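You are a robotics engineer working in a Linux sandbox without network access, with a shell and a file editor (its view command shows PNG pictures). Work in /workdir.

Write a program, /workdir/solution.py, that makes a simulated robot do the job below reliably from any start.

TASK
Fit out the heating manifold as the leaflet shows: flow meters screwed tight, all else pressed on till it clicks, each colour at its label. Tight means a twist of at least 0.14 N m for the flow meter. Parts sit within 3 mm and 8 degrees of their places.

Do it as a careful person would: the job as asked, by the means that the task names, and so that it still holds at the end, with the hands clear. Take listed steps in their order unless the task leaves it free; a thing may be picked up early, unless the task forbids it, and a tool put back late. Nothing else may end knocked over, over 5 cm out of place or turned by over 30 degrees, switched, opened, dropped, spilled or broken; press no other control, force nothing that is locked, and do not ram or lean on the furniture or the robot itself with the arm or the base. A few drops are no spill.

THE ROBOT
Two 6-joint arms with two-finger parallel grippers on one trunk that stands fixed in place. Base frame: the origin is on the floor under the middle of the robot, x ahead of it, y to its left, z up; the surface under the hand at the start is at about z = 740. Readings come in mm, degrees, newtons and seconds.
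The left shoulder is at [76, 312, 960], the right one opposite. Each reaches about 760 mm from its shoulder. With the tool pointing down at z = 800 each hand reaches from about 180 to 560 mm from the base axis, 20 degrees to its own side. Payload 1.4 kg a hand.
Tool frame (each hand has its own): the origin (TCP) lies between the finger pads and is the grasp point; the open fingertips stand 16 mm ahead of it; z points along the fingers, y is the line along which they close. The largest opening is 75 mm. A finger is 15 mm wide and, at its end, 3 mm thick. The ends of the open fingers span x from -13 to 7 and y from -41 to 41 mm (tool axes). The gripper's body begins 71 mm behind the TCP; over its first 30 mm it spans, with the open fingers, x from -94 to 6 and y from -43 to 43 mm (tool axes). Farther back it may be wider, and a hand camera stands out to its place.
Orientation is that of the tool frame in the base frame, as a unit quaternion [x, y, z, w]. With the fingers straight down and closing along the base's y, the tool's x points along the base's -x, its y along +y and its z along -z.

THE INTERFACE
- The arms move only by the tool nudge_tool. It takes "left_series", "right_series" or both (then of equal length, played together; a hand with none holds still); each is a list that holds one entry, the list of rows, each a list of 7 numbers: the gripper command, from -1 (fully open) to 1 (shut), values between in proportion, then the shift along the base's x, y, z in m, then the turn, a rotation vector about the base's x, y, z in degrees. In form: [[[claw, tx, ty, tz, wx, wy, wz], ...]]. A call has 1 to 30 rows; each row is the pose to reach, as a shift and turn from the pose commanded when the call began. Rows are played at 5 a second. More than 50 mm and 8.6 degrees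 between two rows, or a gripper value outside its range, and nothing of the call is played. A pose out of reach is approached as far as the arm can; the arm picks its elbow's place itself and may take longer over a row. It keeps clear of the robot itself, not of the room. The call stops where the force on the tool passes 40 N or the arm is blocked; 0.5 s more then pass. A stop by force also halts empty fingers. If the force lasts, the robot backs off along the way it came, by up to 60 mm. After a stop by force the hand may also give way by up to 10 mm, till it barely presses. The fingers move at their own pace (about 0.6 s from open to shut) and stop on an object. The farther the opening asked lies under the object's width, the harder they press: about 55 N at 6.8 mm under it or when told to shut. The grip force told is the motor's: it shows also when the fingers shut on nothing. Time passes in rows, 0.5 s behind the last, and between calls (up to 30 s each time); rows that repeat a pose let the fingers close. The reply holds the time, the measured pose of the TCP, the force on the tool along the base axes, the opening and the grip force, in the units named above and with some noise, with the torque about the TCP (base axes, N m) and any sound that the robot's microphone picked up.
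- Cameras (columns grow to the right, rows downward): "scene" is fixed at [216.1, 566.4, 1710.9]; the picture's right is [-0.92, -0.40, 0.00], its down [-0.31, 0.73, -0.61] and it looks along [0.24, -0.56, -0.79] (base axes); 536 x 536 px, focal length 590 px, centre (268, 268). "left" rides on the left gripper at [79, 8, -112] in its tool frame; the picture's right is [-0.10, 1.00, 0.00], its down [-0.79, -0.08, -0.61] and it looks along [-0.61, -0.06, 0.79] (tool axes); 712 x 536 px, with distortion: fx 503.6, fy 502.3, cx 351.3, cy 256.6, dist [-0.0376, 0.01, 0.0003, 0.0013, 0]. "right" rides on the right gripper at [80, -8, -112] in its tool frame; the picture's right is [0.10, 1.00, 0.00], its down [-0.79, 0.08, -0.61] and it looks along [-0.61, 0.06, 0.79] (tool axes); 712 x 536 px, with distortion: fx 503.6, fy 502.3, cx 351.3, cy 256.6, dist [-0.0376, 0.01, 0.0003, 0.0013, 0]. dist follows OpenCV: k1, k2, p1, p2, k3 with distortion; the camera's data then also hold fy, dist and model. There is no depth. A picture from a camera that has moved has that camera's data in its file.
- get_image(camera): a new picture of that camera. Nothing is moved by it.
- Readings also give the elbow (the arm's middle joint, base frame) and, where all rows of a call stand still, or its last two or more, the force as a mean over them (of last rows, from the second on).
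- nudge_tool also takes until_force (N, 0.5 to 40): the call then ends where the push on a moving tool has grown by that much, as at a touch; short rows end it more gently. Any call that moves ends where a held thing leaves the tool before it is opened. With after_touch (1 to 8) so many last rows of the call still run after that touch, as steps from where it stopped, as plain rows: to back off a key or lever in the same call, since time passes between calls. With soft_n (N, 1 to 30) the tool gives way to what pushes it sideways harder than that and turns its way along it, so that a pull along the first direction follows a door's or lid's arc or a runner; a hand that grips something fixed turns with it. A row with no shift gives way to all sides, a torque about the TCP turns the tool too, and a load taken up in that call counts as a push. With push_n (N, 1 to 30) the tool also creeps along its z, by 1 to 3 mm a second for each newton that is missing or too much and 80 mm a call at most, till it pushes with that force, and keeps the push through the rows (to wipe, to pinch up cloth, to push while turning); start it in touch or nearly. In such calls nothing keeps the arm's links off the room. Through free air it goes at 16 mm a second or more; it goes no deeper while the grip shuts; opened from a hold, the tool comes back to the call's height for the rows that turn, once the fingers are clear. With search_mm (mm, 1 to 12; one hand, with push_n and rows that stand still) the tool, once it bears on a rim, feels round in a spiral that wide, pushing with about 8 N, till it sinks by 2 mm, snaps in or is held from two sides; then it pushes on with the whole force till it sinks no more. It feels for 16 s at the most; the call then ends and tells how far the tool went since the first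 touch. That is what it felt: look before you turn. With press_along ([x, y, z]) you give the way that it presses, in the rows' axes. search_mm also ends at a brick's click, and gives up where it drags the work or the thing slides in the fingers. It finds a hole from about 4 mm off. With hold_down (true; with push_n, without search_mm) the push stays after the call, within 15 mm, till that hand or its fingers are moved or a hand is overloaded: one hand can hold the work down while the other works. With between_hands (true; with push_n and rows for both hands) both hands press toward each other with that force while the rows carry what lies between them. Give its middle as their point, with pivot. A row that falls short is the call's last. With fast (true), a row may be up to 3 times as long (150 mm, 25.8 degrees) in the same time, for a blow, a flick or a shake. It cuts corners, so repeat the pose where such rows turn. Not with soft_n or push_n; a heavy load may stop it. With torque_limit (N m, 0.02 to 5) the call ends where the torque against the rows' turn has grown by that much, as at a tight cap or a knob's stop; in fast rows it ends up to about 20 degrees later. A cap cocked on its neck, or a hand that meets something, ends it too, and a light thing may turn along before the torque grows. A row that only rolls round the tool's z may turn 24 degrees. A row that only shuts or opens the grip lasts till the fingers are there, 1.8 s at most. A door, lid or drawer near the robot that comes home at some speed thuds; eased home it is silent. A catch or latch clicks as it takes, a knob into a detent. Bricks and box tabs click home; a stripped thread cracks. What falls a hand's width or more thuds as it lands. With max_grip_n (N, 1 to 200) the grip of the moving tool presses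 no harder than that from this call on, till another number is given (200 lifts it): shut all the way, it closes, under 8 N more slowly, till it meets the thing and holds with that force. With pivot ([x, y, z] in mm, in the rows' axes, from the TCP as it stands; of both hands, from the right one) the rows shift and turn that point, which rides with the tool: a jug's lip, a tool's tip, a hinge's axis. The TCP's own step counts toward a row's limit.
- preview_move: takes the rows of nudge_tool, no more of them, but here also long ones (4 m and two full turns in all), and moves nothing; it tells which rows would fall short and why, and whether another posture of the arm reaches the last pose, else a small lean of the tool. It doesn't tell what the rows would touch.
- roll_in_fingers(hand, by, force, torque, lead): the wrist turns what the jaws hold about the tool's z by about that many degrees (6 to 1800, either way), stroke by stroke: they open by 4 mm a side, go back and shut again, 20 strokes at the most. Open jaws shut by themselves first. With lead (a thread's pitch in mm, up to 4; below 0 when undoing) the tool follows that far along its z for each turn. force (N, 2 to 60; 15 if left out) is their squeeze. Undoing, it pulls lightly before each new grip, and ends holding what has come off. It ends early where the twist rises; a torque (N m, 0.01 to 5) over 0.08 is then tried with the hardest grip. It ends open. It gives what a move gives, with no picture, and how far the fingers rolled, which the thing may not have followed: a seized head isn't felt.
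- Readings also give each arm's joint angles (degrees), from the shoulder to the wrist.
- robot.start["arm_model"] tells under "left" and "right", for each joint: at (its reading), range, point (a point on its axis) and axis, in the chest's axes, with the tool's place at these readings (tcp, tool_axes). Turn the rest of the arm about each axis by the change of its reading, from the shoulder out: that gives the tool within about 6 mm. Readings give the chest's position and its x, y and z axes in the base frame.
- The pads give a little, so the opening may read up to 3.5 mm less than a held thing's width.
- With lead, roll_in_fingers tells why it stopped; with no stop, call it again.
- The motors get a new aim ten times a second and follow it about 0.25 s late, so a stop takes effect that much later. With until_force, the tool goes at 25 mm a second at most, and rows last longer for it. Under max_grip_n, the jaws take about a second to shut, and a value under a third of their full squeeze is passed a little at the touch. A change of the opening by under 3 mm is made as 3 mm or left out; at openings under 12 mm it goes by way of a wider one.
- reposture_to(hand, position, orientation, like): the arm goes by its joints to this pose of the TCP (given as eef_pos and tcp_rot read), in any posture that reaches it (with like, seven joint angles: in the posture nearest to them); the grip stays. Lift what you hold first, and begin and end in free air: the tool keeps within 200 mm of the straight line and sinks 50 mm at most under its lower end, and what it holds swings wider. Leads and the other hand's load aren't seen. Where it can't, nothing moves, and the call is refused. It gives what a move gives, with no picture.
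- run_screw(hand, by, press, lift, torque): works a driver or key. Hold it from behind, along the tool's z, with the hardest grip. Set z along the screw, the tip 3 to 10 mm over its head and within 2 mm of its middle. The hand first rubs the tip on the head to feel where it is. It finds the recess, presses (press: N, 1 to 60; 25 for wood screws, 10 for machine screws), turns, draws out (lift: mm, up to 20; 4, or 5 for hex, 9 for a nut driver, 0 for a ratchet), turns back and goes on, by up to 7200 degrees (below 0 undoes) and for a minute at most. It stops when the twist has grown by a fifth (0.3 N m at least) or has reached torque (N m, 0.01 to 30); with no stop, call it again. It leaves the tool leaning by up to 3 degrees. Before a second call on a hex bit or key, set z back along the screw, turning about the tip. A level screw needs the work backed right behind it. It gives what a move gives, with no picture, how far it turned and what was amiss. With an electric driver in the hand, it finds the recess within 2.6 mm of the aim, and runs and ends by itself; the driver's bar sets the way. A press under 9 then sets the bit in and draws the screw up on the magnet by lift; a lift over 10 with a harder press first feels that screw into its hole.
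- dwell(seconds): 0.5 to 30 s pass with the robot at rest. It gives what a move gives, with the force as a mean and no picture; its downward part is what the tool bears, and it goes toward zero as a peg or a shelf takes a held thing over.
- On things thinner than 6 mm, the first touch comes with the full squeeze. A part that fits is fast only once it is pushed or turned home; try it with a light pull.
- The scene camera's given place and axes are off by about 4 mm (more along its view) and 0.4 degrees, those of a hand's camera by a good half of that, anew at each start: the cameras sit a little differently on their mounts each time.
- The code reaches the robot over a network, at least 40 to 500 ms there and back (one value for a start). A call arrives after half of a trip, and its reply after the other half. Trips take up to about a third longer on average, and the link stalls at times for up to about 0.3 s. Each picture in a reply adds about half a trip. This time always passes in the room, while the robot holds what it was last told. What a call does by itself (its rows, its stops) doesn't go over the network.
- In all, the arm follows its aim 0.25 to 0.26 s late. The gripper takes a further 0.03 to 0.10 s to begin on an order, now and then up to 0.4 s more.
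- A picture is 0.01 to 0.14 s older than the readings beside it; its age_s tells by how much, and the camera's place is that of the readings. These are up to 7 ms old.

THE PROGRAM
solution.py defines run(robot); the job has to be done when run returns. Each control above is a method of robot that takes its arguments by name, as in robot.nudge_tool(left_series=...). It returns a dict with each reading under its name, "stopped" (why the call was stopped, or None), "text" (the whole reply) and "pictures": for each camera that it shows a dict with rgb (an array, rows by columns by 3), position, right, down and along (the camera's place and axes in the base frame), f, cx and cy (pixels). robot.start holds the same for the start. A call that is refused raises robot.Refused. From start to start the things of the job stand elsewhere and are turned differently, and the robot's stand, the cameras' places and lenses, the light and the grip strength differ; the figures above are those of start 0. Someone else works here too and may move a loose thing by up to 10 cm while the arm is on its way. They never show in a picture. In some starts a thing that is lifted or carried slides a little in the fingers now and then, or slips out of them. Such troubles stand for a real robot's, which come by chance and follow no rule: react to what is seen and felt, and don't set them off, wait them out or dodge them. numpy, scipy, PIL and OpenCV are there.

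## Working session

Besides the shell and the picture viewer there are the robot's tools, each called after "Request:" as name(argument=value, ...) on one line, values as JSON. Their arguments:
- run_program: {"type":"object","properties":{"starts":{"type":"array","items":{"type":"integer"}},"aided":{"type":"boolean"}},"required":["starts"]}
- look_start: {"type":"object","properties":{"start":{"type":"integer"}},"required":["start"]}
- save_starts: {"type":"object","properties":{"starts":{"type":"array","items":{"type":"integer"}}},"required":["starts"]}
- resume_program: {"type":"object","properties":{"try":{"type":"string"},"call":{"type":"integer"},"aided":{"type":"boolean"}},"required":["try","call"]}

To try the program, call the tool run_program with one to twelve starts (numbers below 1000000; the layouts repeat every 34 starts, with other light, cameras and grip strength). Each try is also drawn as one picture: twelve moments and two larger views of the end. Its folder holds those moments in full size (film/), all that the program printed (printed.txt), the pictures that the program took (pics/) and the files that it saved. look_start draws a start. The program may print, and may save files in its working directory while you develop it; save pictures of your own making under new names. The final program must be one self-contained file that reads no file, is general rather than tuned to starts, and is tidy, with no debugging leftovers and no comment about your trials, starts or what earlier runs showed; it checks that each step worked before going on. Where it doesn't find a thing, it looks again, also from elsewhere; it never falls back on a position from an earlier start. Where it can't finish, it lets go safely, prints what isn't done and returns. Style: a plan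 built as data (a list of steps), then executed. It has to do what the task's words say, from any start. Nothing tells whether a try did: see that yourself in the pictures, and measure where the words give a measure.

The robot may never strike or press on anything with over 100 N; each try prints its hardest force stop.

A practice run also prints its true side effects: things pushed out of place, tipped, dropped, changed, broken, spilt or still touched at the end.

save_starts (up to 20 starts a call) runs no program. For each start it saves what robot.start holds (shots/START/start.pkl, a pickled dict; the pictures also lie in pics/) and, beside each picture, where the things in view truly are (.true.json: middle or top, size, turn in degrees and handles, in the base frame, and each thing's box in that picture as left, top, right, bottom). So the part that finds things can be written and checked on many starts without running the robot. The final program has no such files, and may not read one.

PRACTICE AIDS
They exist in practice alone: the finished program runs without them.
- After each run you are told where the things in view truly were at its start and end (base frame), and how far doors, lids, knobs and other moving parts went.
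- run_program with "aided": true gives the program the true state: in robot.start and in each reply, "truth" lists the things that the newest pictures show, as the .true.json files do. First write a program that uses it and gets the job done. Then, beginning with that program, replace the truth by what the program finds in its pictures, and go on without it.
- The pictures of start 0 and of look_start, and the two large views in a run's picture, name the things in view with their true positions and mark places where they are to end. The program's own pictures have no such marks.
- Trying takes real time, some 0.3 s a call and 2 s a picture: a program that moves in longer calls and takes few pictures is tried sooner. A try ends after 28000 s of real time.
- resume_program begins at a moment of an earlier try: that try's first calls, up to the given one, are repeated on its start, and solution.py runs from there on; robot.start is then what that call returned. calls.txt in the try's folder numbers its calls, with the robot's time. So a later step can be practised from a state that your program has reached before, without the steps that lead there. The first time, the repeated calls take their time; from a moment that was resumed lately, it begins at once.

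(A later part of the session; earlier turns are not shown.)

```bash
cd /workdir; cat src/g_arm.py src/h_planning.py
```

```text
# ------------------------------------------------------------------ an arm

class Arm:
    """Drives one soft arm by its true joint angles, the "links"."""

    # The aim has to lead each joint by this many degrees to make it move,
    # and by more for each N m of weight that the joint bears.
    FRICTION = np.array([0.27, 0.35, 0.4, 0.65, 0.58, 0.52])
    LOAD_FRICTION = np.array([0, 0.1, 0.1, 0.3, 0.1, 0])
    TRIMMERS = [1, 3, 4]    # the shoulder and two of the wrist do the fine work
    PARKED = np.array([-36.0, 5, 94, 78, 90, -20])

    def __init__(self, robot, side):
        self.robot, self.side = robot, side
        self.chain = Chain(side)
        self.calibration = Calibration(self.chain)
        self.friction, self.sag = np.ones(6), np.array([0, 0, -0.25, 0, 0, 0])
        self.opening = WIDEST
        self.held = self.in_hand = None     # a part, and its pose in the tool
        self.grip = None
        self.sounds = ""
        self.read(robot.start)
        self.aim = self.q

    def read(self, reply):
        """Takes over a reply's readings; the TCP's sharpens the joints'."""
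        q = np.delete(np.array(reply[f"{self.side}_joint angles"], float), 2)
        slopes = self.chain.jacobian(q)[:3]
        miss = reply[f"{self.side}_eef_pos"] - self.chain.tool(q)[:3, 3]
        self.q = q + slopes.T @ np.linalg.solve(slopes @ slopes.T + 8 * np.eye(3), miss)
        self.gap = float(reply[f"{self.side}_finger_gap"])
        self.reply = reply

    @property
    def links(self):
        return self.q + self.calibration.errors(self.q, self.q - self.aim)

    @property
    def tool(self):
        return self.tool_at(self.links)

    def tool_at(self, links):
        return self.calibration.base @ self.chain.tool(links)

    def links_for(self, tool):
        return self.chain.joints(inverse(self.calibration.base) @ tool)

    def swung(self, tool, by):
        """The pose that the shoulder alone lifts the tool to, that much higher."""
        links = self.links_for(tool)
        links[1] += by / self.slopes(links)[2, 1]
        return self.tool_at(links)

    def bearing(self, point):
        """The yaw of the line from the shoulder to a point."""
        x, y, _ = point - apply(self.calibration.base, self.chain.root)
        return np.degrees(np.arctan2(y, x))

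    def slopes(self, links, point=(0, 0, 0)):
        turn = np.kron(np.eye(2), self.calibration.base[:3, :3])
        return turn @ self.chain.jacobian(links, point)

    def lag_under(self, links, load, point):
        """How far the joints yield to a force and a torque on the tool."""
        load = np.r_[load, np.zeros(6 - len(load))]
        torques = self.slopes(links, point).T @ (load * np.repeat([0.18 / np.pi, 1], 3))
        return torques / Chain.STIFFNESS

    def aim_for(self, links, way=0, load=(), point=(0, 0, 0)):
        """The aim that brings the joints there, as they move that way and
        the point of the tool bears that load."""
        lag = self.lag_under(links, load, point) if len(load) else np.zeros(6)
        q = links - self.calibration.values[:6]
        q = links - self.calibration.errors(q, lag)
        return q - lag + self.sag + self.drag(q) * way

    def drag(self, q):
        bearing = self.LOAD_FRICTION * abs(self.chain.weight_torques(q))
        return self.friction * (self.FRICTION + bearing)

    def play(self, aims, **options):
        """Plays joint aims as rows; tells why the robot stopped, if it did."""
        rows, last = [], self.aim
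        for aim in np.clip(aims, Chain.LOW + 1, Chain.HIGH - 1):
            step = step_between(self.chain.tool(last), self.chain.tool(aim))
            count = int(max(np.linalg.norm(step[:3]) / 36, np.linalg.norm(step[3:]) / 7,
                            abs(aim - last).max() / 7)) + 1
            rows += list(np.linspace(last, aim, count + 1)[1:])
            last = aim
        self.sounds = ""
        claw = 1 - 2 * self.opening / WIDEST
        for first in range(0, len(rows), 30):
            start, batch = self.chain.tool(self.aim), rows[first:first + 30]
            steps = [step_between(start, self.chain.tool(aim)) for aim in batch]
            series = [[[claw, *(s[:3] / 1000), *s[3:]] for s in steps]]
            self.read(self.robot.nudge_tool(**{f"{self.side}_series": series}, **options))
            self.sounds += self.reply["text"].lower()
            self.aim, stopped = batch[-1], self.reply["stopped"]
            if stopped or "out of reach" in self.sounds:
                self.take_new_aim()
                return stopped or "out of reach"
        return None

    def take_new_aim(self):
        """After a stop, makes the pose that the arm has the commanded one."""
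        if "is now the measured one" not in self.sounds:
            with suppress(self.robot.Refused):
                self.read(self.robot.reposture_to(
                    hand=self.side, position=self.reply[f"{self.side}_eef_pos"],
                    orientation=self.reply[f"{self.side}_tcp_rot"]))
        self.aim = self.q

    def aims_along(self, path, loads=None, point=(0, 0, 0)):
        ways = np.clip(np.diff([self.links, *path], axis=0) / 0.08, -1, 1)
        loads = [()] * len(path) if loads is None else loads
        return [self.aim_for(*row, point) for row in zip(path, ways, loads)]

    def follow(self, path, rest=2):
        """Moves through free air, and learns the joints' friction from it."""
        trail = np.array([self.links, *path])
        aims = self.aims_along(path)
        stopped = self.play(aims + aims[-1:] * rest)
        if stopped:
            raise Trouble(f"the {self.side} arm was stopped: {stopped}")
        way = np.sign(trail[-1] - trail[-2])
        sliding = (abs(trail[-1] - trail[-2]) > 0.1) & (way * (trail[-1] - trail[-4:][0]) > 0.8)
        miss = np.clip(trail[-1] - self.links, -1, 1) * sliding
        self.sag += 0.2 * miss
        self.friction = np.clip(self.friction + 0.15 * miss * way, 0.7, 1.3)

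    def slide(self, tool, pitch=12.0):
        """Moves along a straight line, as far as the arm reaches."""
        start = self.tool
        step = step_between(start, tool)
        count = int(max(np.linalg.norm(step[:3]), 3 * np.linalg.norm(step[3:])) / pitch) + 1
        path = (self.links_for(moved(start, step * (n + 1) / count)) for n in range(count))
        path = list(itertools.takewhile(lambda links: links is not None, path))
        if path:
            self.follow(path)

    def trim(self, point, target):
        """The move of the trimming joints that brings the tool's point to the
        target, and how far each of them carries it."""
        slopes = self.slopes(self.links, point)[:3]
        move = np.zeros(6)
        move[self.TRIMMERS] = np.linalg.solve(slopes[:, self.TRIMMERS],
                                              target - apply(self.tool, point))
        return move, abs(move) * np.linalg.norm(slopes, axis=0)

    def settle(self, point, target, within):
        """Trims the wrist till the shoulder alone would bring the point to the
        target.  A wobble that dies away frees the joints of their friction."""
        for _ in range(5):
            move, far = self.trim(point, target)
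            off = far > (0, np.inf, 0, within, within, 0)
            if not off.any():
                return
            goal, drag = self.links + move * off, self.drag(self.q)
            aim = np.where(off, self.aim_for(goal), self.aim)
            swings = np.linspace(drag + 1.2, 0.4 * drag, 16) * off
            if self.play([aim + (-1)**n * swing for n, swing in enumerate(swings)] + [aim]):
                raise Trouble(f"the {self.side} arm was stopped")
            self.sag += 0.5 * (goal - self.links) * off

    def lower(self, point, target):
        """Lowers the point towards the target by the shoulder alone."""
        shoulder = np.arange(6) == 1
        move = self.trim(point, target)[0] * shoulder
        path = self.links + move * np.array([0, 0.2, 0.4, 0.6, 0.8, 1, 1])[:, None]
        self.play([np.where(shoulder, self.aim_for(links, np.sign(move)), self.aim)
                   for links in path])

    def close_in(self, point, target, within):
        """Brings the point to a target that lies just under it."""
        self.settle(point, target, within)
        for _ in range(2):
            if abs(apply(self.tool, point)[2] - target[2]) > within:
                self.lower(point, target)

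    def push(self, tool, point, force):
        """Presses the point down with that force, and eases off again."""
        links = self.links_for(tool)
        shares = (0.25, 0.4, 0.55, 0.7, 0.85, 1, 1, 1, 0.7, 0.4, 0.1, 0)
        return self.play([self.aim_for(links, 0, share * force * UP, point)
                          for share in shares])

    def twist(self, path, point):
        """Turns along the path, bearing down a little; tells the twist felt."""
        aims = self.aims_along(path, [2 * UP] * len(path), point)
        if self.play(aims + aims[-1:]):
            raise Trouble(f"the {self.side} arm was stopped")
        return self.reply[f"{self.side}_ft_torque"][2]

    def relax(self):
        self.play([self.aim_for(self.links)] * 2)

    def set_fingers(self, opening, **options):
        self.opening = min(opening, WIDEST)
        self.play([self.aim] * 2, **options)

    def grips(self, width):
        return -4.5 < self.gap - width < 2.5

    @property
    def part_pose(self):
        return self.tool @ self.in_hand

    def tool_for(self, where):
        """The tool's pose that has the held part there."""
        return where @ inverse(self.in_hand)

    def cloud(self):
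        points = hand_cloud(self.side, round(max(self.opening, self.gap)))
        if self.held:
            points = np.vstack([points, apply(self.in_hand, self.held.kind.cloud)])
        return points

    def look(self):
        picture = self.robot.get_image(camera=self.side)["pictures"][self.side]
        told = pose(picture["position"],
                    np.c_[picture["right"], picture["down"], picture["along"]])
        self.sight = (self.q, self.calibration.terms(self.q, self.q - self.aim),
                      inverse(self.chain.tool(self.q)) @ told)
        return View(picture, self.calibration.camera(*self.sight)[0],
                    placed(finger_solids(self.gap), self.tool))


# ---------------------------------------------------------------- planning

AIRWAY = TABLE + 78     # above any loose part, also one that has been moved


def room(arm, tools, obstacles):
    """The least room that the hand has at any of these tool poses."""
    cloud = arm.cloud()
    return min(clearance(obstacles, apply(tool, cloud)) for tool in tools)


def ladder(arm, tool, obstacles):
    """Tool poses that lead up from this one; they leave the straight line where
    something is in the way or the arm would get stretched."""
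    def worth(rung):
        links = arm.links_for(rung)
        return -np.inf if links is None else (
            min(room(arm, [rung], obstacles), 8) + 0.3 * min(arm.chain.slack(links), 20))

    inward = -spin(2, arm.bearing(tool[:3, 3]))[:, 0]
    rungs = [tool]
    while len(rungs) < 16:
        options = [shifted(rungs[-1], 16 * unit(UP + pull * inward)) for pull in (0, 0.5, 1, 2)]
        rung = max(options + [arm.swung(rungs[-1], 16)], key=worth)
        if arm.links_for(rung) is None:
            break
        rungs.append(rung)
    return rungs


def route(arm, goal, obstacles):
    """A joint path to a tool pose: up, across with room to spare, and down."""
    if arm.links_for(goal) is None:
        raise Trouble(f"the {arm.side} arm cannot reach that far")
    cloud = arm.cloud()

    def is_open(links, margin):
        points = apply(arm.tool_at(links), cloud)
        return points[:, 2].min() > AIRWAY and clearance(obstacles, points) > margin

    rise = [arm.links] + [arm.links_for(t) for t in ladder(arm, arm.tool, obstacles)[1:]]
    fall = [arm.links_for(t) for t in ladder(arm, goal, obstacles)]
    for margin in (18, 8, 2):
        ends = ([n for n, links in enumerate(side) if is_open(links, margin)]
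                for side in (rise, fall))
        for up, down in sorted(itertools.product(*ends), key=sum):
            far = arm.tool_at(rise[up])[:3, 3] - arm.tool_at(fall[down])[:3, 3]
            count = max(np.linalg.norm(far) / 28, abs(rise[up] - fall[down]).max() / 5)
            across = list(np.linspace(rise[up], fall[down], int(count) + 2)[1:])
            if all(is_open(links, margin) for links in across):
                return rise[1:up + 1] + across + fall[:down][::-1]
    raise Trouble(f"the {arm.side} arm finds no free way")


def viewpoint(arm, target, swing, lean, far, obstacles):
    """A tool pose from which the camera has the target ahead of the fingers."""
    sight = np.array([79.0, 0, -113]) + far * spin(1, -21)[:, 2]
    for share, more, back in itertools.product((1, 0.5, 0), (0, 8, -8, 16, 24), (0, 40, 90)):
        axes = hand_axes(arm.bearing(target) + share * swing, lean + more)
        tool = pose(target - axes @ (sight + back * spin(1, -21)[:, 2]), axes)
        links = arm.links_for(tool)
        if (links is not None and arm.chain.slack(links) > 8
                and apply(tool, arm.cloud())[:, 2].min() > AIRWAY + 10
                and room(arm, [tool], obstacles) > 25):
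            return tool
    return None


PICK_PLAY, PLACE_PLAY = 14.0, 7.0       # how much wider than a part the fingers open


@dataclass(frozen=True)
class Hold:
    """One arm's way of holding a part: the same at the pick and at the place.
    The lean counts from the part's axis, and a tool's turn is its yaw about it."""
    arm: Arm
    grip: Grip
    lean: float

    @property
    def point(self):
        """The grasp point in the tool frame."""
        return self.grip.pad * UP

    def tool(self, where, turn):
        grip, axes = self.grip, hand_axes(turn, self.lean)
        droop = -min(axes[2] @ (x, 0, 17 - grip.pad) for x in (-5, 6.5))
        return where @ pose(max(grip.height, grip.lowest + droop) * UP
                            - grip.pad * axes[:, 2], axes)

    def room(self, tools, obstacles, play):
        """The least room at these tool poses, with the fingers that much wider
        than the part; 0 if one is out of reach or too near the table."""
        cloud = hand_cloud(self.arm.side, round(self.grip.width + play))
        margins = 0.6 + 0.035 * np.linalg.norm(cloud - self.point, axis=1)
        if (any(self.arm.links_for(tool) is None for tool in tools)
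                or (apply(tools[0], cloud)[:, 2] < TABLE + margins).any()):
            return 0
        free = np.inf
        for tool in tools:
            free = min(free, clearance(obstacles, apply(tool, cloud)))
            if free < 1:
                break
        return free


def ways_out(tool):
    """A grasp, and poses on the hand's ways up from it and back along its fingers."""
    return [tool, raised(tool, 20), raised(tool, 45), backed(tool, 25), backed(tool, 60)]


class Stance:
    """A hand on a part, to pick it or, from that high, to place it.  Its worth
    is 0 at best, and less for a lean, a swung wrist, a stretched arm or little
    room.  Its promise is that worth before the room has been looked at."""

    def __init__(self, hold, where, turn, obstacles, hover=None):
        self.hold, self.where, self.turn, self.obstacles = hold, where, turn, obstacles
        self.tool, self.picking = hold.tool(where, turn), hover is None
        self.promise, arm, lean = -np.inf, hold.arm, 180 - tilt_of(self.tool)
        if lean > 66 or abs(self.tool[2, 1]) > 0.1:
            return
        links = arm.links_for(raised(self.tool, hover or 0))
        if (links is None or arm.chain.slack(links) < 3
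                or (hover and arm.links_for(raised(self.tool, hover + 25)) is None)):
            return
        swing = abs(wrap(heading(self.tool) - arm.bearing(where[:3, 3])))
        skew = min((abs(turn - straight) for straight in hold.grip.turns), default=0)
        self.promise = (hold.grip.worth / 2 - 0.125 * lean - 0.04 * swing - 0.6 * skew
                        + 0.4 * min(arm.chain.slack(links) - 14, 0)
                        + 0.3 * min(links[2] - 58, 0))

    @cached_property
    def plain_room(self):
        return self.hold.room(ways_out(self.tool), self.obstacles,
                              PICK_PLAY if self.picking else PLACE_PLAY)

    @cached_property
    def steep_room(self):
        """The room for a hand that comes and goes by the shoulder alone."""
        if not self.picking or self.plain_room > 5 or self.sunk:
            return 0
        tools = [self.hold.arm.swung(self.tool, by) for by in (0, 20, 45, 80)]
        return self.hold.room(tools, self.obstacles, PICK_PLAY)

    @property
    def sunk(self):
        return stands(self.where) and in_rack(self.where)

    @property
    def steep(self):
        return self.steep_room > self.plain_room

    def room_beside(self, part):
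        """The room that the hand has from another part."""
        return self.hold.room([self.tool, self.before(60), self.lifted(45)],
                              part.solids, PICK_PLAY)

    def before(self, by):
        """The tool's pose on its way in."""
        return self.hold.arm.swung(self.tool, 0.65 * by) if self.steep else backed(self.tool, by)

    def lifted(self, by):
        return self.hold.arm.swung(self.tool, by) if self.steep else raised(self.tool, by)

    @property
    def worth(self):
        free = max(self.plain_room, self.steep_room)
        return self.promise + 2 * min(free - 6, 0) if free >= 1 else -np.inf


@dataclass
class Carry:
    """A part's way from where it is to another place, in one hand."""
    part: Part
    pick: Stance
    place: Stance
    worth: float


def free_spots(obstacles):
    """Places on the table, in front of the manifold, to put a part."""
    spots = [(x, y, TABLE) for y in (70, 20, 120, -30, 170, -90, -160, -240)
             for x in (-185, -150, -225)]
    return [spot for spot in spots
            if clearance(obstacles, ring(22, 25, 8) + spot) > 25]


class Planner:
    """Finds ways to carry one part among the obstacles."""

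    def __init__(self, arms, part, obstacles):
        self.part, self.obstacles = part, obstacles
        grips, leans = part.kind.grips, range(10, 63, 4)
        if not stands(part.pose):
            grips, leans = grips + part.kind.spares, range(-178, 180, 2)
        self.holds = [Hold(*hold) for hold in itertools.product(arms, grips, leans)]
        self.known = {}

    def turns(self, hold, where, picking):
        if hold.grip.turns or 15 < tilt_of(where) < 165:
            skews = (0, *hold.grip.skews * picking)
            return [turn + skew for turn in hold.grip.turns or (0, 180) for skew in skews]
        turns = np.arange(0, 360, 7.5)
        ahead = hold.arm.bearing(where[:3, 3]) - heading(where)
        swings = wrap(turns * np.sign(where[2, 2]) - ahead)
        return turns[abs(swings) < (68 if stands(self.part.pose) else 125)]

    def stances(self, hold, where, hover=None):
        key = hold, where.tobytes(), hover
            stances = (Stance(hold, where, turn, self.obstacles, hover)
                       for turn in self.turns(hold, where, hover is None))
            self.known[key] = [s for s in stances if s.promise > -np.inf]

    def carry(self, start, end, least):
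        """The best way for one hand from start to end, if it is worth more than least."""
        kind, best = self.part.kind, None
        hover = kind.rim + 8 if end[2, 3] > FLOW_TOP - 20 else 0
        pairs = [(pick, place) for hold in self.holds if self.stances(hold, start)
                 for pick in self.stances(hold, start)
                 for place in self.stances(hold, end, hover)
                 if pick.turn == place.turn or not (kind is GAUGE and stands(start))]
        for pick, place in sorted(pairs, key=lambda pair: -pair[0].promise - pair[1].promise):
            if pick.promise + place.promise <= least:
                break
            if pick.worth + place.promise > least and pick.worth + place.worth > least:
                least = pick.worth + place.worth
                best = Carry(self.part, pick, place, least)
        return best

    def rests(self, spot, tilt):
        """The part's poses on a spot with that tilt, at all yaws that differ.
        A part is laid with its top towards the robot, for a hand to right it."""
        kind = self.part.kind
        yaws = np.arange(0, kind.symmetry, kind.symmetry / 12) if kind.symmetry else [0]
        return [upright(spot, yaw) @ kind.resting(tilt)
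                for yaw in (range(135, 226, 15) if 0 < tilt < 180 else yaws)]

    def to_table(self, tilt, then, least):
        """The best way to a spot, to rest there with that tilt.  If a carry to
        some place has to follow, the worth is that of the worse of the two."""
        best = None
        for tried, spot in enumerate(free_spots(self.obstacles)):
            if tried >= 3 and least > -20 or tried >= 9 and best:
                break
            for where in self.rests(spot, tilt):
                first = self.carry(self.part.pose, where, least)
                second = first and (first if then is None else self.carry(where, then, least))
                if second:
                    best, least = first, min(first.worth, second.worth)
                    best.worth = least
        return best

    def searches(self, seat):
        """The searches for the part's next carry towards the seat, the one that
        gets it farthest first.  A part that has fallen is righted on the table."""
        tilt = self.part.tilt
        if tilt == 0:
            return [partial(self.carry, self.part.pose, seat), partial(self.to_table, 0, seat)]
        stages = (90, 180) if tilt == 180 else (0, tilt)
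        return [partial(self.to_table, stage, None) for stage in stages]


def next_carry(planners, seat, least=-np.inf):
    """The best next carry towards getting one of the parts to the seat, or None."""
    best = None
    for searches in zip(*(planner.searches(seat) for planner in planners)):
        for search in searches:
            best = search(least) or best
            least = max(least, best.worth) if best else least
        if best and best.worth > -24:
            break
        least += 4
    return best


def turning_range(hold, where, obstacles):
    """The longest run of turns, going clockwise, with the hand on a part."""
    def fits(turn):
        tool = hold.tool(where, turn)
        return (hold.room(ways_out(tool), obstacles, PICK_PLAY) > 4
                and hold.arm.chain.slack(hold.arm.links_for(tool)) > 6)

    turns = hold.arm.bearing(where[:3, 3]) + np.arange(78, -79, -6)
    runs = [list(run) for fitting, run in itertools.groupby(turns, fits) if fitting]
    return max(runs, key=len, default=[])


def best_turning(arms, where, obstacles):
    """The best hold for screwing a flow meter in there, and its run of turns."""
    holds = [Hold(arm, METER.grips[0], lean) for lean in (14, 18, 22, 26, 32) for arm in arms]
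    return max(((hold, turning_range(hold, where, obstacles)) for hold in holds),
               key=lambda option: len(option[1]) - 0.3 * option[0].lean)
```

```bash
cd /workdir; cat src/i_worker.py src/j_fitter.py src/k_plan.py
```

```text
# ------------------------------------------------------------------ looking

class Lookout:
    """Both arms, with what they know of the scene and their ways to learn more."""

    # Views of the manifold: target x and y, swing off the bearing, lean, range.
    CALIBRATION_VIEWS = [(0, 70, 10, 22, 320), (0, 60, 45, 12, 290), (0, 100, -35, 15, 280),
                         (-10, 0, 0, 8, 300), (20, -40, 20, 38, 260), (0, 150, 40, 32, 260),
                         (-30, 20, -25, 36, 240)]
    # Views of the table: target x and y, swing off the bearing.
    TABLE_VIEWS = {"left": [(-170, 360, 0), (-80, 380, 0), (20, 370, 0)],
                   "right": [(-230, -170, 0), (-220, -330, 0), (-120, -370, 0),
                             (-20, -340, 0), (110, -330, 0), (110, -200, 35)]}

    def __init__(self, robot):
        self.scene = Scene()
        self.arms = self.left, self.right = Arm(robot, "left"), Arm(robot, "right")
        self.out = set(self.arms)       # the arms that are not parked

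    def park(self, arm):
        if arm in self.out:
            arm.follow(route(arm, arm.tool_at(Arm.PARKED), self.scene.obstacles()))
            self.out.remove(arm)

    def travel(self, arm, tool):
        for other in self.arms:
            if other is not arm:
                self.park(other)
        self.out.add(arm)
        arm.follow(route(arm, tool, self.scene.obstacles()))

    def look_at(self, arm, target, swing, lean, far):
        tool = viewpoint(arm, np.array(target, float), swing, lean, far,
                         self.scene.obstacles())
        if tool is None:
            return None
        self.travel(arm, tool)
        return arm.look()

    def register(self, arm, view):
        """Learns from the manifold in the view, and tells where it seems to be."""
        doubt = arm.calibration.doubt(*arm.sight)
        fit = self.scene.find_manifold(view, doubt)
        if fit is None and len(arm.calibration.sights) > 4:
            fit = self.scene.find_manifold(view, 3 * doubt)
        if fit is None:
            return None
        camera = inverse(fit.pose) @ view.pose
        arm.calibration.learn(*arm.sight, camera, fit.information)
        view.move_to(arm.calibration.camera(*arm.sight)[0])
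        return view.pose @ inverse(camera)

    def calibrate(self, arm):
        hand = arm.chain.sense[0] * -1
        pending = [(x, hand * y + 30 * (hand < 0), hand * swing, lean, far)
                   for x, y, swing, lean, far in self.CALIBRATION_VIEWS] * 2
        for x, y, *view in pending:
            view = self.look_at(arm, (x, y, FLOW_TOP), *view)
            manifold = view and self.register(arm, view)
            if manifold is not None:
                self.scene.read_labels(view, manifold)
            if len(arm.calibration.sights) >= len(self.CALIBRATION_VIEWS):
                return
        if len(arm.calibration.sights) < 4:
            raise Trouble(f"the {arm.side} camera does not find the manifold")

    def scan(self, arm, x, y, swing):
        view = self.look_at(arm, (x, y, TABLE + 20), swing, 14, 340)
        if view:
            self.scene.take_stock(view)

    def survey(self):
        """Finds the manifold, its labels' colours and the parts."""
        for arm in self.arms:
            arm.calibration.root[:3, 3] = apply(self.left.calibration.base, arm.chain.root)
            self.calibrate(arm)
            for view in self.TABLE_VIEWS[arm.side]:
                self.scan(arm, *view)
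        self.scene.outline_rack()
        if not self.scene.rooms:
            raise Trouble("the labels' colours cannot be made out")

    def find(self, kind, colour, wanted, around=None):
        """The loose parts of that sort; looks about while too few are known."""
        targets = grid(range(-240, 200, 120), range(-440, 500, 125), 0)[:, :2]
        around = (0, 380 if kind.spigot else -260) if around is None else around[:2]
        targets = sorted(targets, key=lambda target: np.linalg.norm(target - around))
        views = [(*around, 0), (*around, 35), (*around, -35)]
        views += [(*target, 25 * (-1)**n) for n, target in enumerate(targets)]
        for x, y, swing in views:
            if len(self.scene.loose(kind, colour)) >= wanted:
                break
            self.scan(self.left if y > 60 else self.right, x, y, swing)
        return sorted(self.scene.loose(kind, colour), key=lambda p: -p.clearness)[:wanted]

    def inspect(self, arm, view):
        """Finds how the held part sits in the fingers, where it may have slid."""
        kind, others = arm.held.kind, self.scene.solids()
        axes = spin(2, heading(arm.tool))
        free = freedom(2.5, 1.2, 1.5, 2.5, 3 * (kind is HANDLE), axes)
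        middle = pose((0, 0, kind.height / 2))

        def attempt(x=0, z=0, tilt=0):
            centre = moved(arm.part_pose @ middle, np.r_[axes @ (x, 0, z), axes[:, 1] * tilt])
            return view.fit(kind.shape, centre @ inverse(middle), free, others, 10, centre[:3, 3])

        fit = attempt()
        if fit.support < kind.support:
            fit = max([fit] + [attempt(*slide) for slide in itertools.product(
                (-6, 0, 6), (-12, -6, 0, 6), (-12, 0, 12))], key=lambda f: f.support)
        say("held", len(VIEWS) - 1, np.kron(np.eye(2), axes.T) @ step_between(arm.part_pose, fit.pose), fit.support, fit.count, "tilt", tilt_of(fit.pose), note(view, kind, fit))
        if fit.support > 0.75 * kind.support:
            arm.in_hand = inverse(arm.tool) @ fit.pose


# ------------------------------------------------------------------ fitting

class Fitter(Lookout):
    """Carries out the steps of the plan."""

    FORCES = (25, 31, 37)   # for a part to click, tried in turn
    PITCH = 1.6             # of a flow meter's thread
    TIGHT = 0.27            # the leaflet's twist, and the wrist's friction on top
    # Where to try for a socket, ahead of and beside its seen place.
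    PECKS = [(0, 0), (0, 0), (1.5, 0), (-1.5, 0), (3, 0), (-3, 0), (0, 1.3), (0, -1.3),
             (2, 1.3), (-2, -1.3), (2, -1.3), (-2, 1.3)]

    carry = None            # the one that is under way
    last_seen = None        # where the part in hand, or next to be, was last

    def carry_out(self, step, wanted):
        """Does one step; wanted parts of its sort should still be loose."""
        self.last_seen = None
        for _ in range(6):
            try:
                if step.part is None:
                    self.mount(step, wanted)
                if step.part.state == "seated":
                    self.tighten(step)
                return
            except Trouble as trouble:
                print(f"{step}: {trouble}")
                say("TROUBLE", step, trouble)
                self.recover()
        raise Trouble(f"gave up trying to {step}")

    def recover(self):
        """Gets both hands empty and off the things."""
        for arm in self.arms:
            if arm.held and not arm.grips(arm.grip.width):
                self.scene.parts.remove(arm.held)
                self.last_seen, arm.held = arm.tool[:3, 3], None
                arm.set_fingers(arm.grip.width + PICK_PLAY)
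            if arm.held:
                self.put_aside(arm)

    def mount(self, step, wanted):
        """Brings a part to the step's seat, by way of the table if need be."""
        for _ in range(8):
            parts = self.find(step.kind, step.colour, wanted, self.last_seen)
            if not parts:
                raise Trouble("no such part is to be found")
            self.carry = carry = self.choose(parts, step.seat)
            say("CARRY", step, show(carry))
            arm = self.pick(carry)
            if carry.place.where is not step.seat:
                self.set_down(arm, carry.place.where)
                continue
            self.release(arm, self.insert(arm, step))
            step.part, carry.part.pose = carry.part, step.seat
            return
        raise Trouble("no hand can bring the part to its place")

    def choose(self, parts, seat):
        """The next carry: of the easiest of the parts, or of one in its way."""
        def planner(part, *ignored):
            return Planner(self.arms, part, self.scene.obstacles(part, *ignored))

        parts = [p for p in parts if p.tilt == 0] or parts[:1]
        carry = next_carry([planner(part) for part in parts], seat)
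        if carry is None or carry.worth < -32:
            loose = [p for p in self.scene.parts if p.state == "loose"]
            wished = next_carry([planner(part, *loose) for part in parts], seat,
                                carry.worth + 6 if carry else -np.inf)
            if wished:
                blocker = min((p for p in loose if p is not wished.part),
                              key=lambda p: wished.pick.room_beside(p))
                carry = planner(blocker).to_table(blocker.tilt, None, -np.inf) or carry
        if carry is None:
            raise Trouble("no hand can get at the part")
        return carry

    def pick(self, carry):
        """Takes the part up, looking again on the way in; tells with which arm."""
        part, stance, hold = carry.part, carry.pick, carry.pick.hold
        arm = hold.arm
        arm.opening, arm.grip = min(hold.grip.width + PICK_PLAY, WIDEST), hold.grip
        self.last_seen = part.middle
        self.travel(arm, stance.before(60))
        for back in (25, 0):
            view = arm.look()
            seen = self.scene.examine(view, part.kind, part.pose, self.scene.solids(part), known=True)
            say("pick", len(VIEWS) - 1, part, seen and step_between(part.pose, seen.pose), seen and seen.clearness, note(view, part.kind, seen))
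            if seen and seen.colour == part.colour:
                turned = np.linalg.norm(step_between(part.pose, seen.pose)[3:])
                part.pose = seen.pose
                stance = Stance(hold, part.pose, stance.turn, stance.obstacles)
                if turned > 20 or stance.worth == -np.inf:
                    raise Trouble("the part has to be taken in another way")
            elif back:
                self.scene.parts.remove(part)
                self.scene.take_stock(view)
                raise Trouble("the part is not where it was")
            arm.slide(raised(stance.before(back), 4), 8)
        arm.close_in(hold.point, apply(stance.tool, hold.point), 1.5)
        say("at", step_between(arm.tool, stance.tool), ft(arm))
        arm.set_fingers(0, max_grip_n=200)
        say("shut", step_between(arm.tool, stance.tool), ft(arm))
        if not arm.grips(hold.grip.width):
            arm.set_fingers(hold.grip.width + PICK_PLAY)
            arm.slide(stance.before(60))
            raise Trouble("the fingers missed the part")
        arm.held, part.state = part, "held"
        arm.in_hand = inverse(arm.tool) @ part.pose @ upright(
            (0, 0, 0), stance.turn - carry.place.turn)
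        arm.in_hand[1, 3] = 0
        arm.slide(stance.lifted(35), 8)
        self.inspect(arm, arm.look())
        return arm

    def set_down(self, arm, where):
        """Puts the held part on the table."""
        self.travel(arm, arm.tool_for(raised(where, 20)))
        self.inspect(arm, arm.look())
        arm.slide(arm.tool_for(raised(where, 5)), 5)
        off = (arm.part_pose - where)[:3, 3] * (1, 1, 0)
        arm.lower(arm.in_hand[:3, 3], where[:3, 3] + off - 7 * UP)
        say("down", rel(arm, where), ft(arm))
        arm.held.state = "loose"
        self.release(arm, shifted(where, (arm.part_pose - where)[:3, 3] * (1, 1, 0)))

    def put_aside(self, arm):
        """Puts the held part on a free spot, upright if the hold allows it."""
        kind, place, obstacles = arm.held.kind, self.carry.place, self.scene.obstacles()
        for tilt, spot in itertools.product((0, *kind.tilts), free_spots(obstacles)):
            stances = [Stance(place.hold, upright(spot, yaw) @ kind.resting(tilt),
                              place.turn, obstacles, 0) for yaw in range(0, 360, 15)]
            best = max(stances, key=lambda stance: stance.promise)
            if best.promise > -20 and best.worth > -22:
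                return self.set_down(arm, best.where)
        raise Trouble("there is nowhere to put the part down")

    def sight(self, arm, seat):
        """Where the seat is, by a picture that also shows the held part."""
        view = arm.look()
        manifold = self.register(arm, view)
        if arm.held:
            self.inspect(arm, view)
        return seat if manifold is None else manifold @ seat

    def insert(self, arm, step):
        """Gets the held part into its socket, and presses it home if it clicks."""
        kind, part = step.kind, arm.held
        self.travel(arm, arm.tool_for(raised(step.seat, kind.rim + 30)))
        seat = self.sight(arm, step.seat)
        for peck in self.PECKS:
            arm.slide(arm.tool_for(raised(seat, kind.rim + 8)), 5)
            seat = self.sight(arm, step.seat)
            foot = arm.in_hand[:3, 3]
            mouth = seat[:3, 3] + spin(2, heading(arm.tool)) @ (*peck, kind.rim)
            arm.settle(foot, mouth, 0.8)
            say("over", rel(arm, raised(seat, kind.rim)), ft(arm))
            arm.lower(foot, mouth - 12 * UP)
            depth = mouth[2] - arm.part_pose[2, 3]
            say("landed", rel(arm, raised(seat, kind.rim)), ft(arm))
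            say("DEV", devlook(self, arm, step))
            if not arm.grips(arm.grip.width):
                raise Trouble("the part has left the fingers")
            if depth > (2.5 if kind in (METER, COLLAR) else 1.0):
                if step.fastening == "screw in":
                    part.state = "seated"
                    return raised(seat, kind.bite)
                if self.press(arm, seat):
                    say("DEV", devlook(self, arm, step))
                    part.state = "fast"
                    return seat
        arm.slide(arm.tool_for(raised(seat, kind.rim + 30)), 5)
        raise Trouble("the part does not go home")

    def press(self, arm, seat):
        """Pushes harder and harder till the part clicks."""
        kind = arm.held.kind
        if kind.rim > 20:
            arm.slide(arm.tool_for(raised(seat, kind.bite)), 4)
            say("slid", rel(arm, seat), ft(arm))
        if arm.part_pose[2, 3] - seat[2, 3] > kind.bite + 8:
            return False
        for force in self.FORCES:
            stopped = arm.push(arm.tool_for(seat), arm.in_hand[:3, 3], force)
            say("pushed", force, rel(arm, seat), ft(arm), stopped)
            if "snap" in arm.sounds or "click" in arm.sounds:
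                return True
        return False

    def release(self, arm, where):
        """Lets the held part go where it stands, and backs off."""
        part = arm.held
        arm.relax()
        arm.held, part.pose = None, where
        arm.set_fingers(arm.grip.width + PLACE_PLAY + 2)
        arm.slide(backed(arm.tool, 55), 7)
        say("DEV", devlook(self, arm, None, part))

    def tighten(self, step):
        """Screws a flow meter in, stroke by stroke.  The fingers squeeze so
        lightly that they slip on it before its thread can strip."""
        part = step.part
        hold, yaws = best_turning(self.arms, step.seat, self.scene.obstacles(part))
        say("TURN", hold.arm.side, hold.lean, len(yaws), yaws[:1])
        if len(yaws) < 5:
            raise Trouble("no hand has room to turn the meter")
        arm, wide = hold.arm, hold.grip.width + 12
        arm.opening = wide
        self.travel(arm, backed(hold.tool(step.seat, yaws[0]), 50))
        seat = self.sight(arm, step.seat)

        def tool(yaw):
            return hold.tool(raised(seat, max(0, METER.bite - part.turned * self.PITCH / 360)), yaw)

        arm.slide(tool(yaws[0]), 8)
        while part.state != "fast" and part.turned < 2600:
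            arm.close_in(hold.point, apply(tool(yaws[0]), hold.point), 2)
            arm.set_fingers(0, max_grip_n=17 + max(0, part.turned - 1200) / 100)
            arm.play([arm.aim] * 2)
            if not arm.grips(hold.grip.width):
                break
            done = 0
            while part.state != "fast" and done < len(yaws) - 1:
                piece = yaws[done + 1:done + (30 if part.turned < 750 else 7)]
                path = [arm.links_for(tool(yaw)) for yaw in piece]
                twist = arm.twist(path, hold.point)
                done, part.turned = done + len(piece), part.turned + 6 * len(piece)
                say("turn", part.turned, twist, step_between(tool(piece[-1]), arm.tool), ft(arm))
                if twist > self.TIGHT:
                    part.state = "fast"
            arm.relax()
            arm.set_fingers(wide)
            if part.state != "fast":
                arm.follow([arm.links_for(tool(yaw)) for yaw in yaws[done - 1::-1]])
        arm.set_fingers(wide)
        arm.slide(backed(arm.tool, 55), 7)
        say("DEV", devlook(self, arm, step, part))
        if part.state != "fast":
            raise Trouble("the meter does not get tight")


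# ---------------------------------------------------------------- the plan

@dataclass
class Step:
    """One part to be fitted."""
    kind: Kind
    colour: str
    seat: np.ndarray
    fastening: str
    place: str
    part: Part = None       # once one is in that place

    def __str__(self):
        return f"{self.fastening} the {self.colour} {self.kind.name} at {self.place}".replace("  ", " ")


def make_plan(rooms):
    """The leaflet's steps in its order, for these colours of the room labels."""
    circuits = [(y, f"circuit {n}") for n, y in enumerate(CIRCUITS, 1)]
    bars = [(colour, *BARS[colour], f"the {name} bar")
            for colour, name in (("blue", "return"), ("red", "flow"))]
    return (
        [Step(METER, "", pose((FLOW_X, y, FLOW_TOP - 11.5)), "screw in", place)
         for y, place in circuits]
        + [Step(COLLAR, "", pose((FLOW_X, y, FLOW_TOP - 2.5)), "press on", place)
           for y, place in circuits]
        + [Step(HEAD, colour, pose((RETURN_X, y, RETURN_TOP - 13)), "press on", place)
           for colour, (y, place) in zip(rooms, circuits)]
        + [Step(GAUGE, colour, pose((x, GAUGE_Y, top - 11.5)), "press on", place)
           for colour, x, top, place in bars]
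        + [Step(HANDLE, colour, pose((x, STEM_Y, top - 9.3)), "press on", place)
           for colour, x, top, place in bars]
        + [Step(VENT, "", pose((x, VENT_Y, top - 11.5)), "press on", place)
           for _, x, top, place in bars])
```

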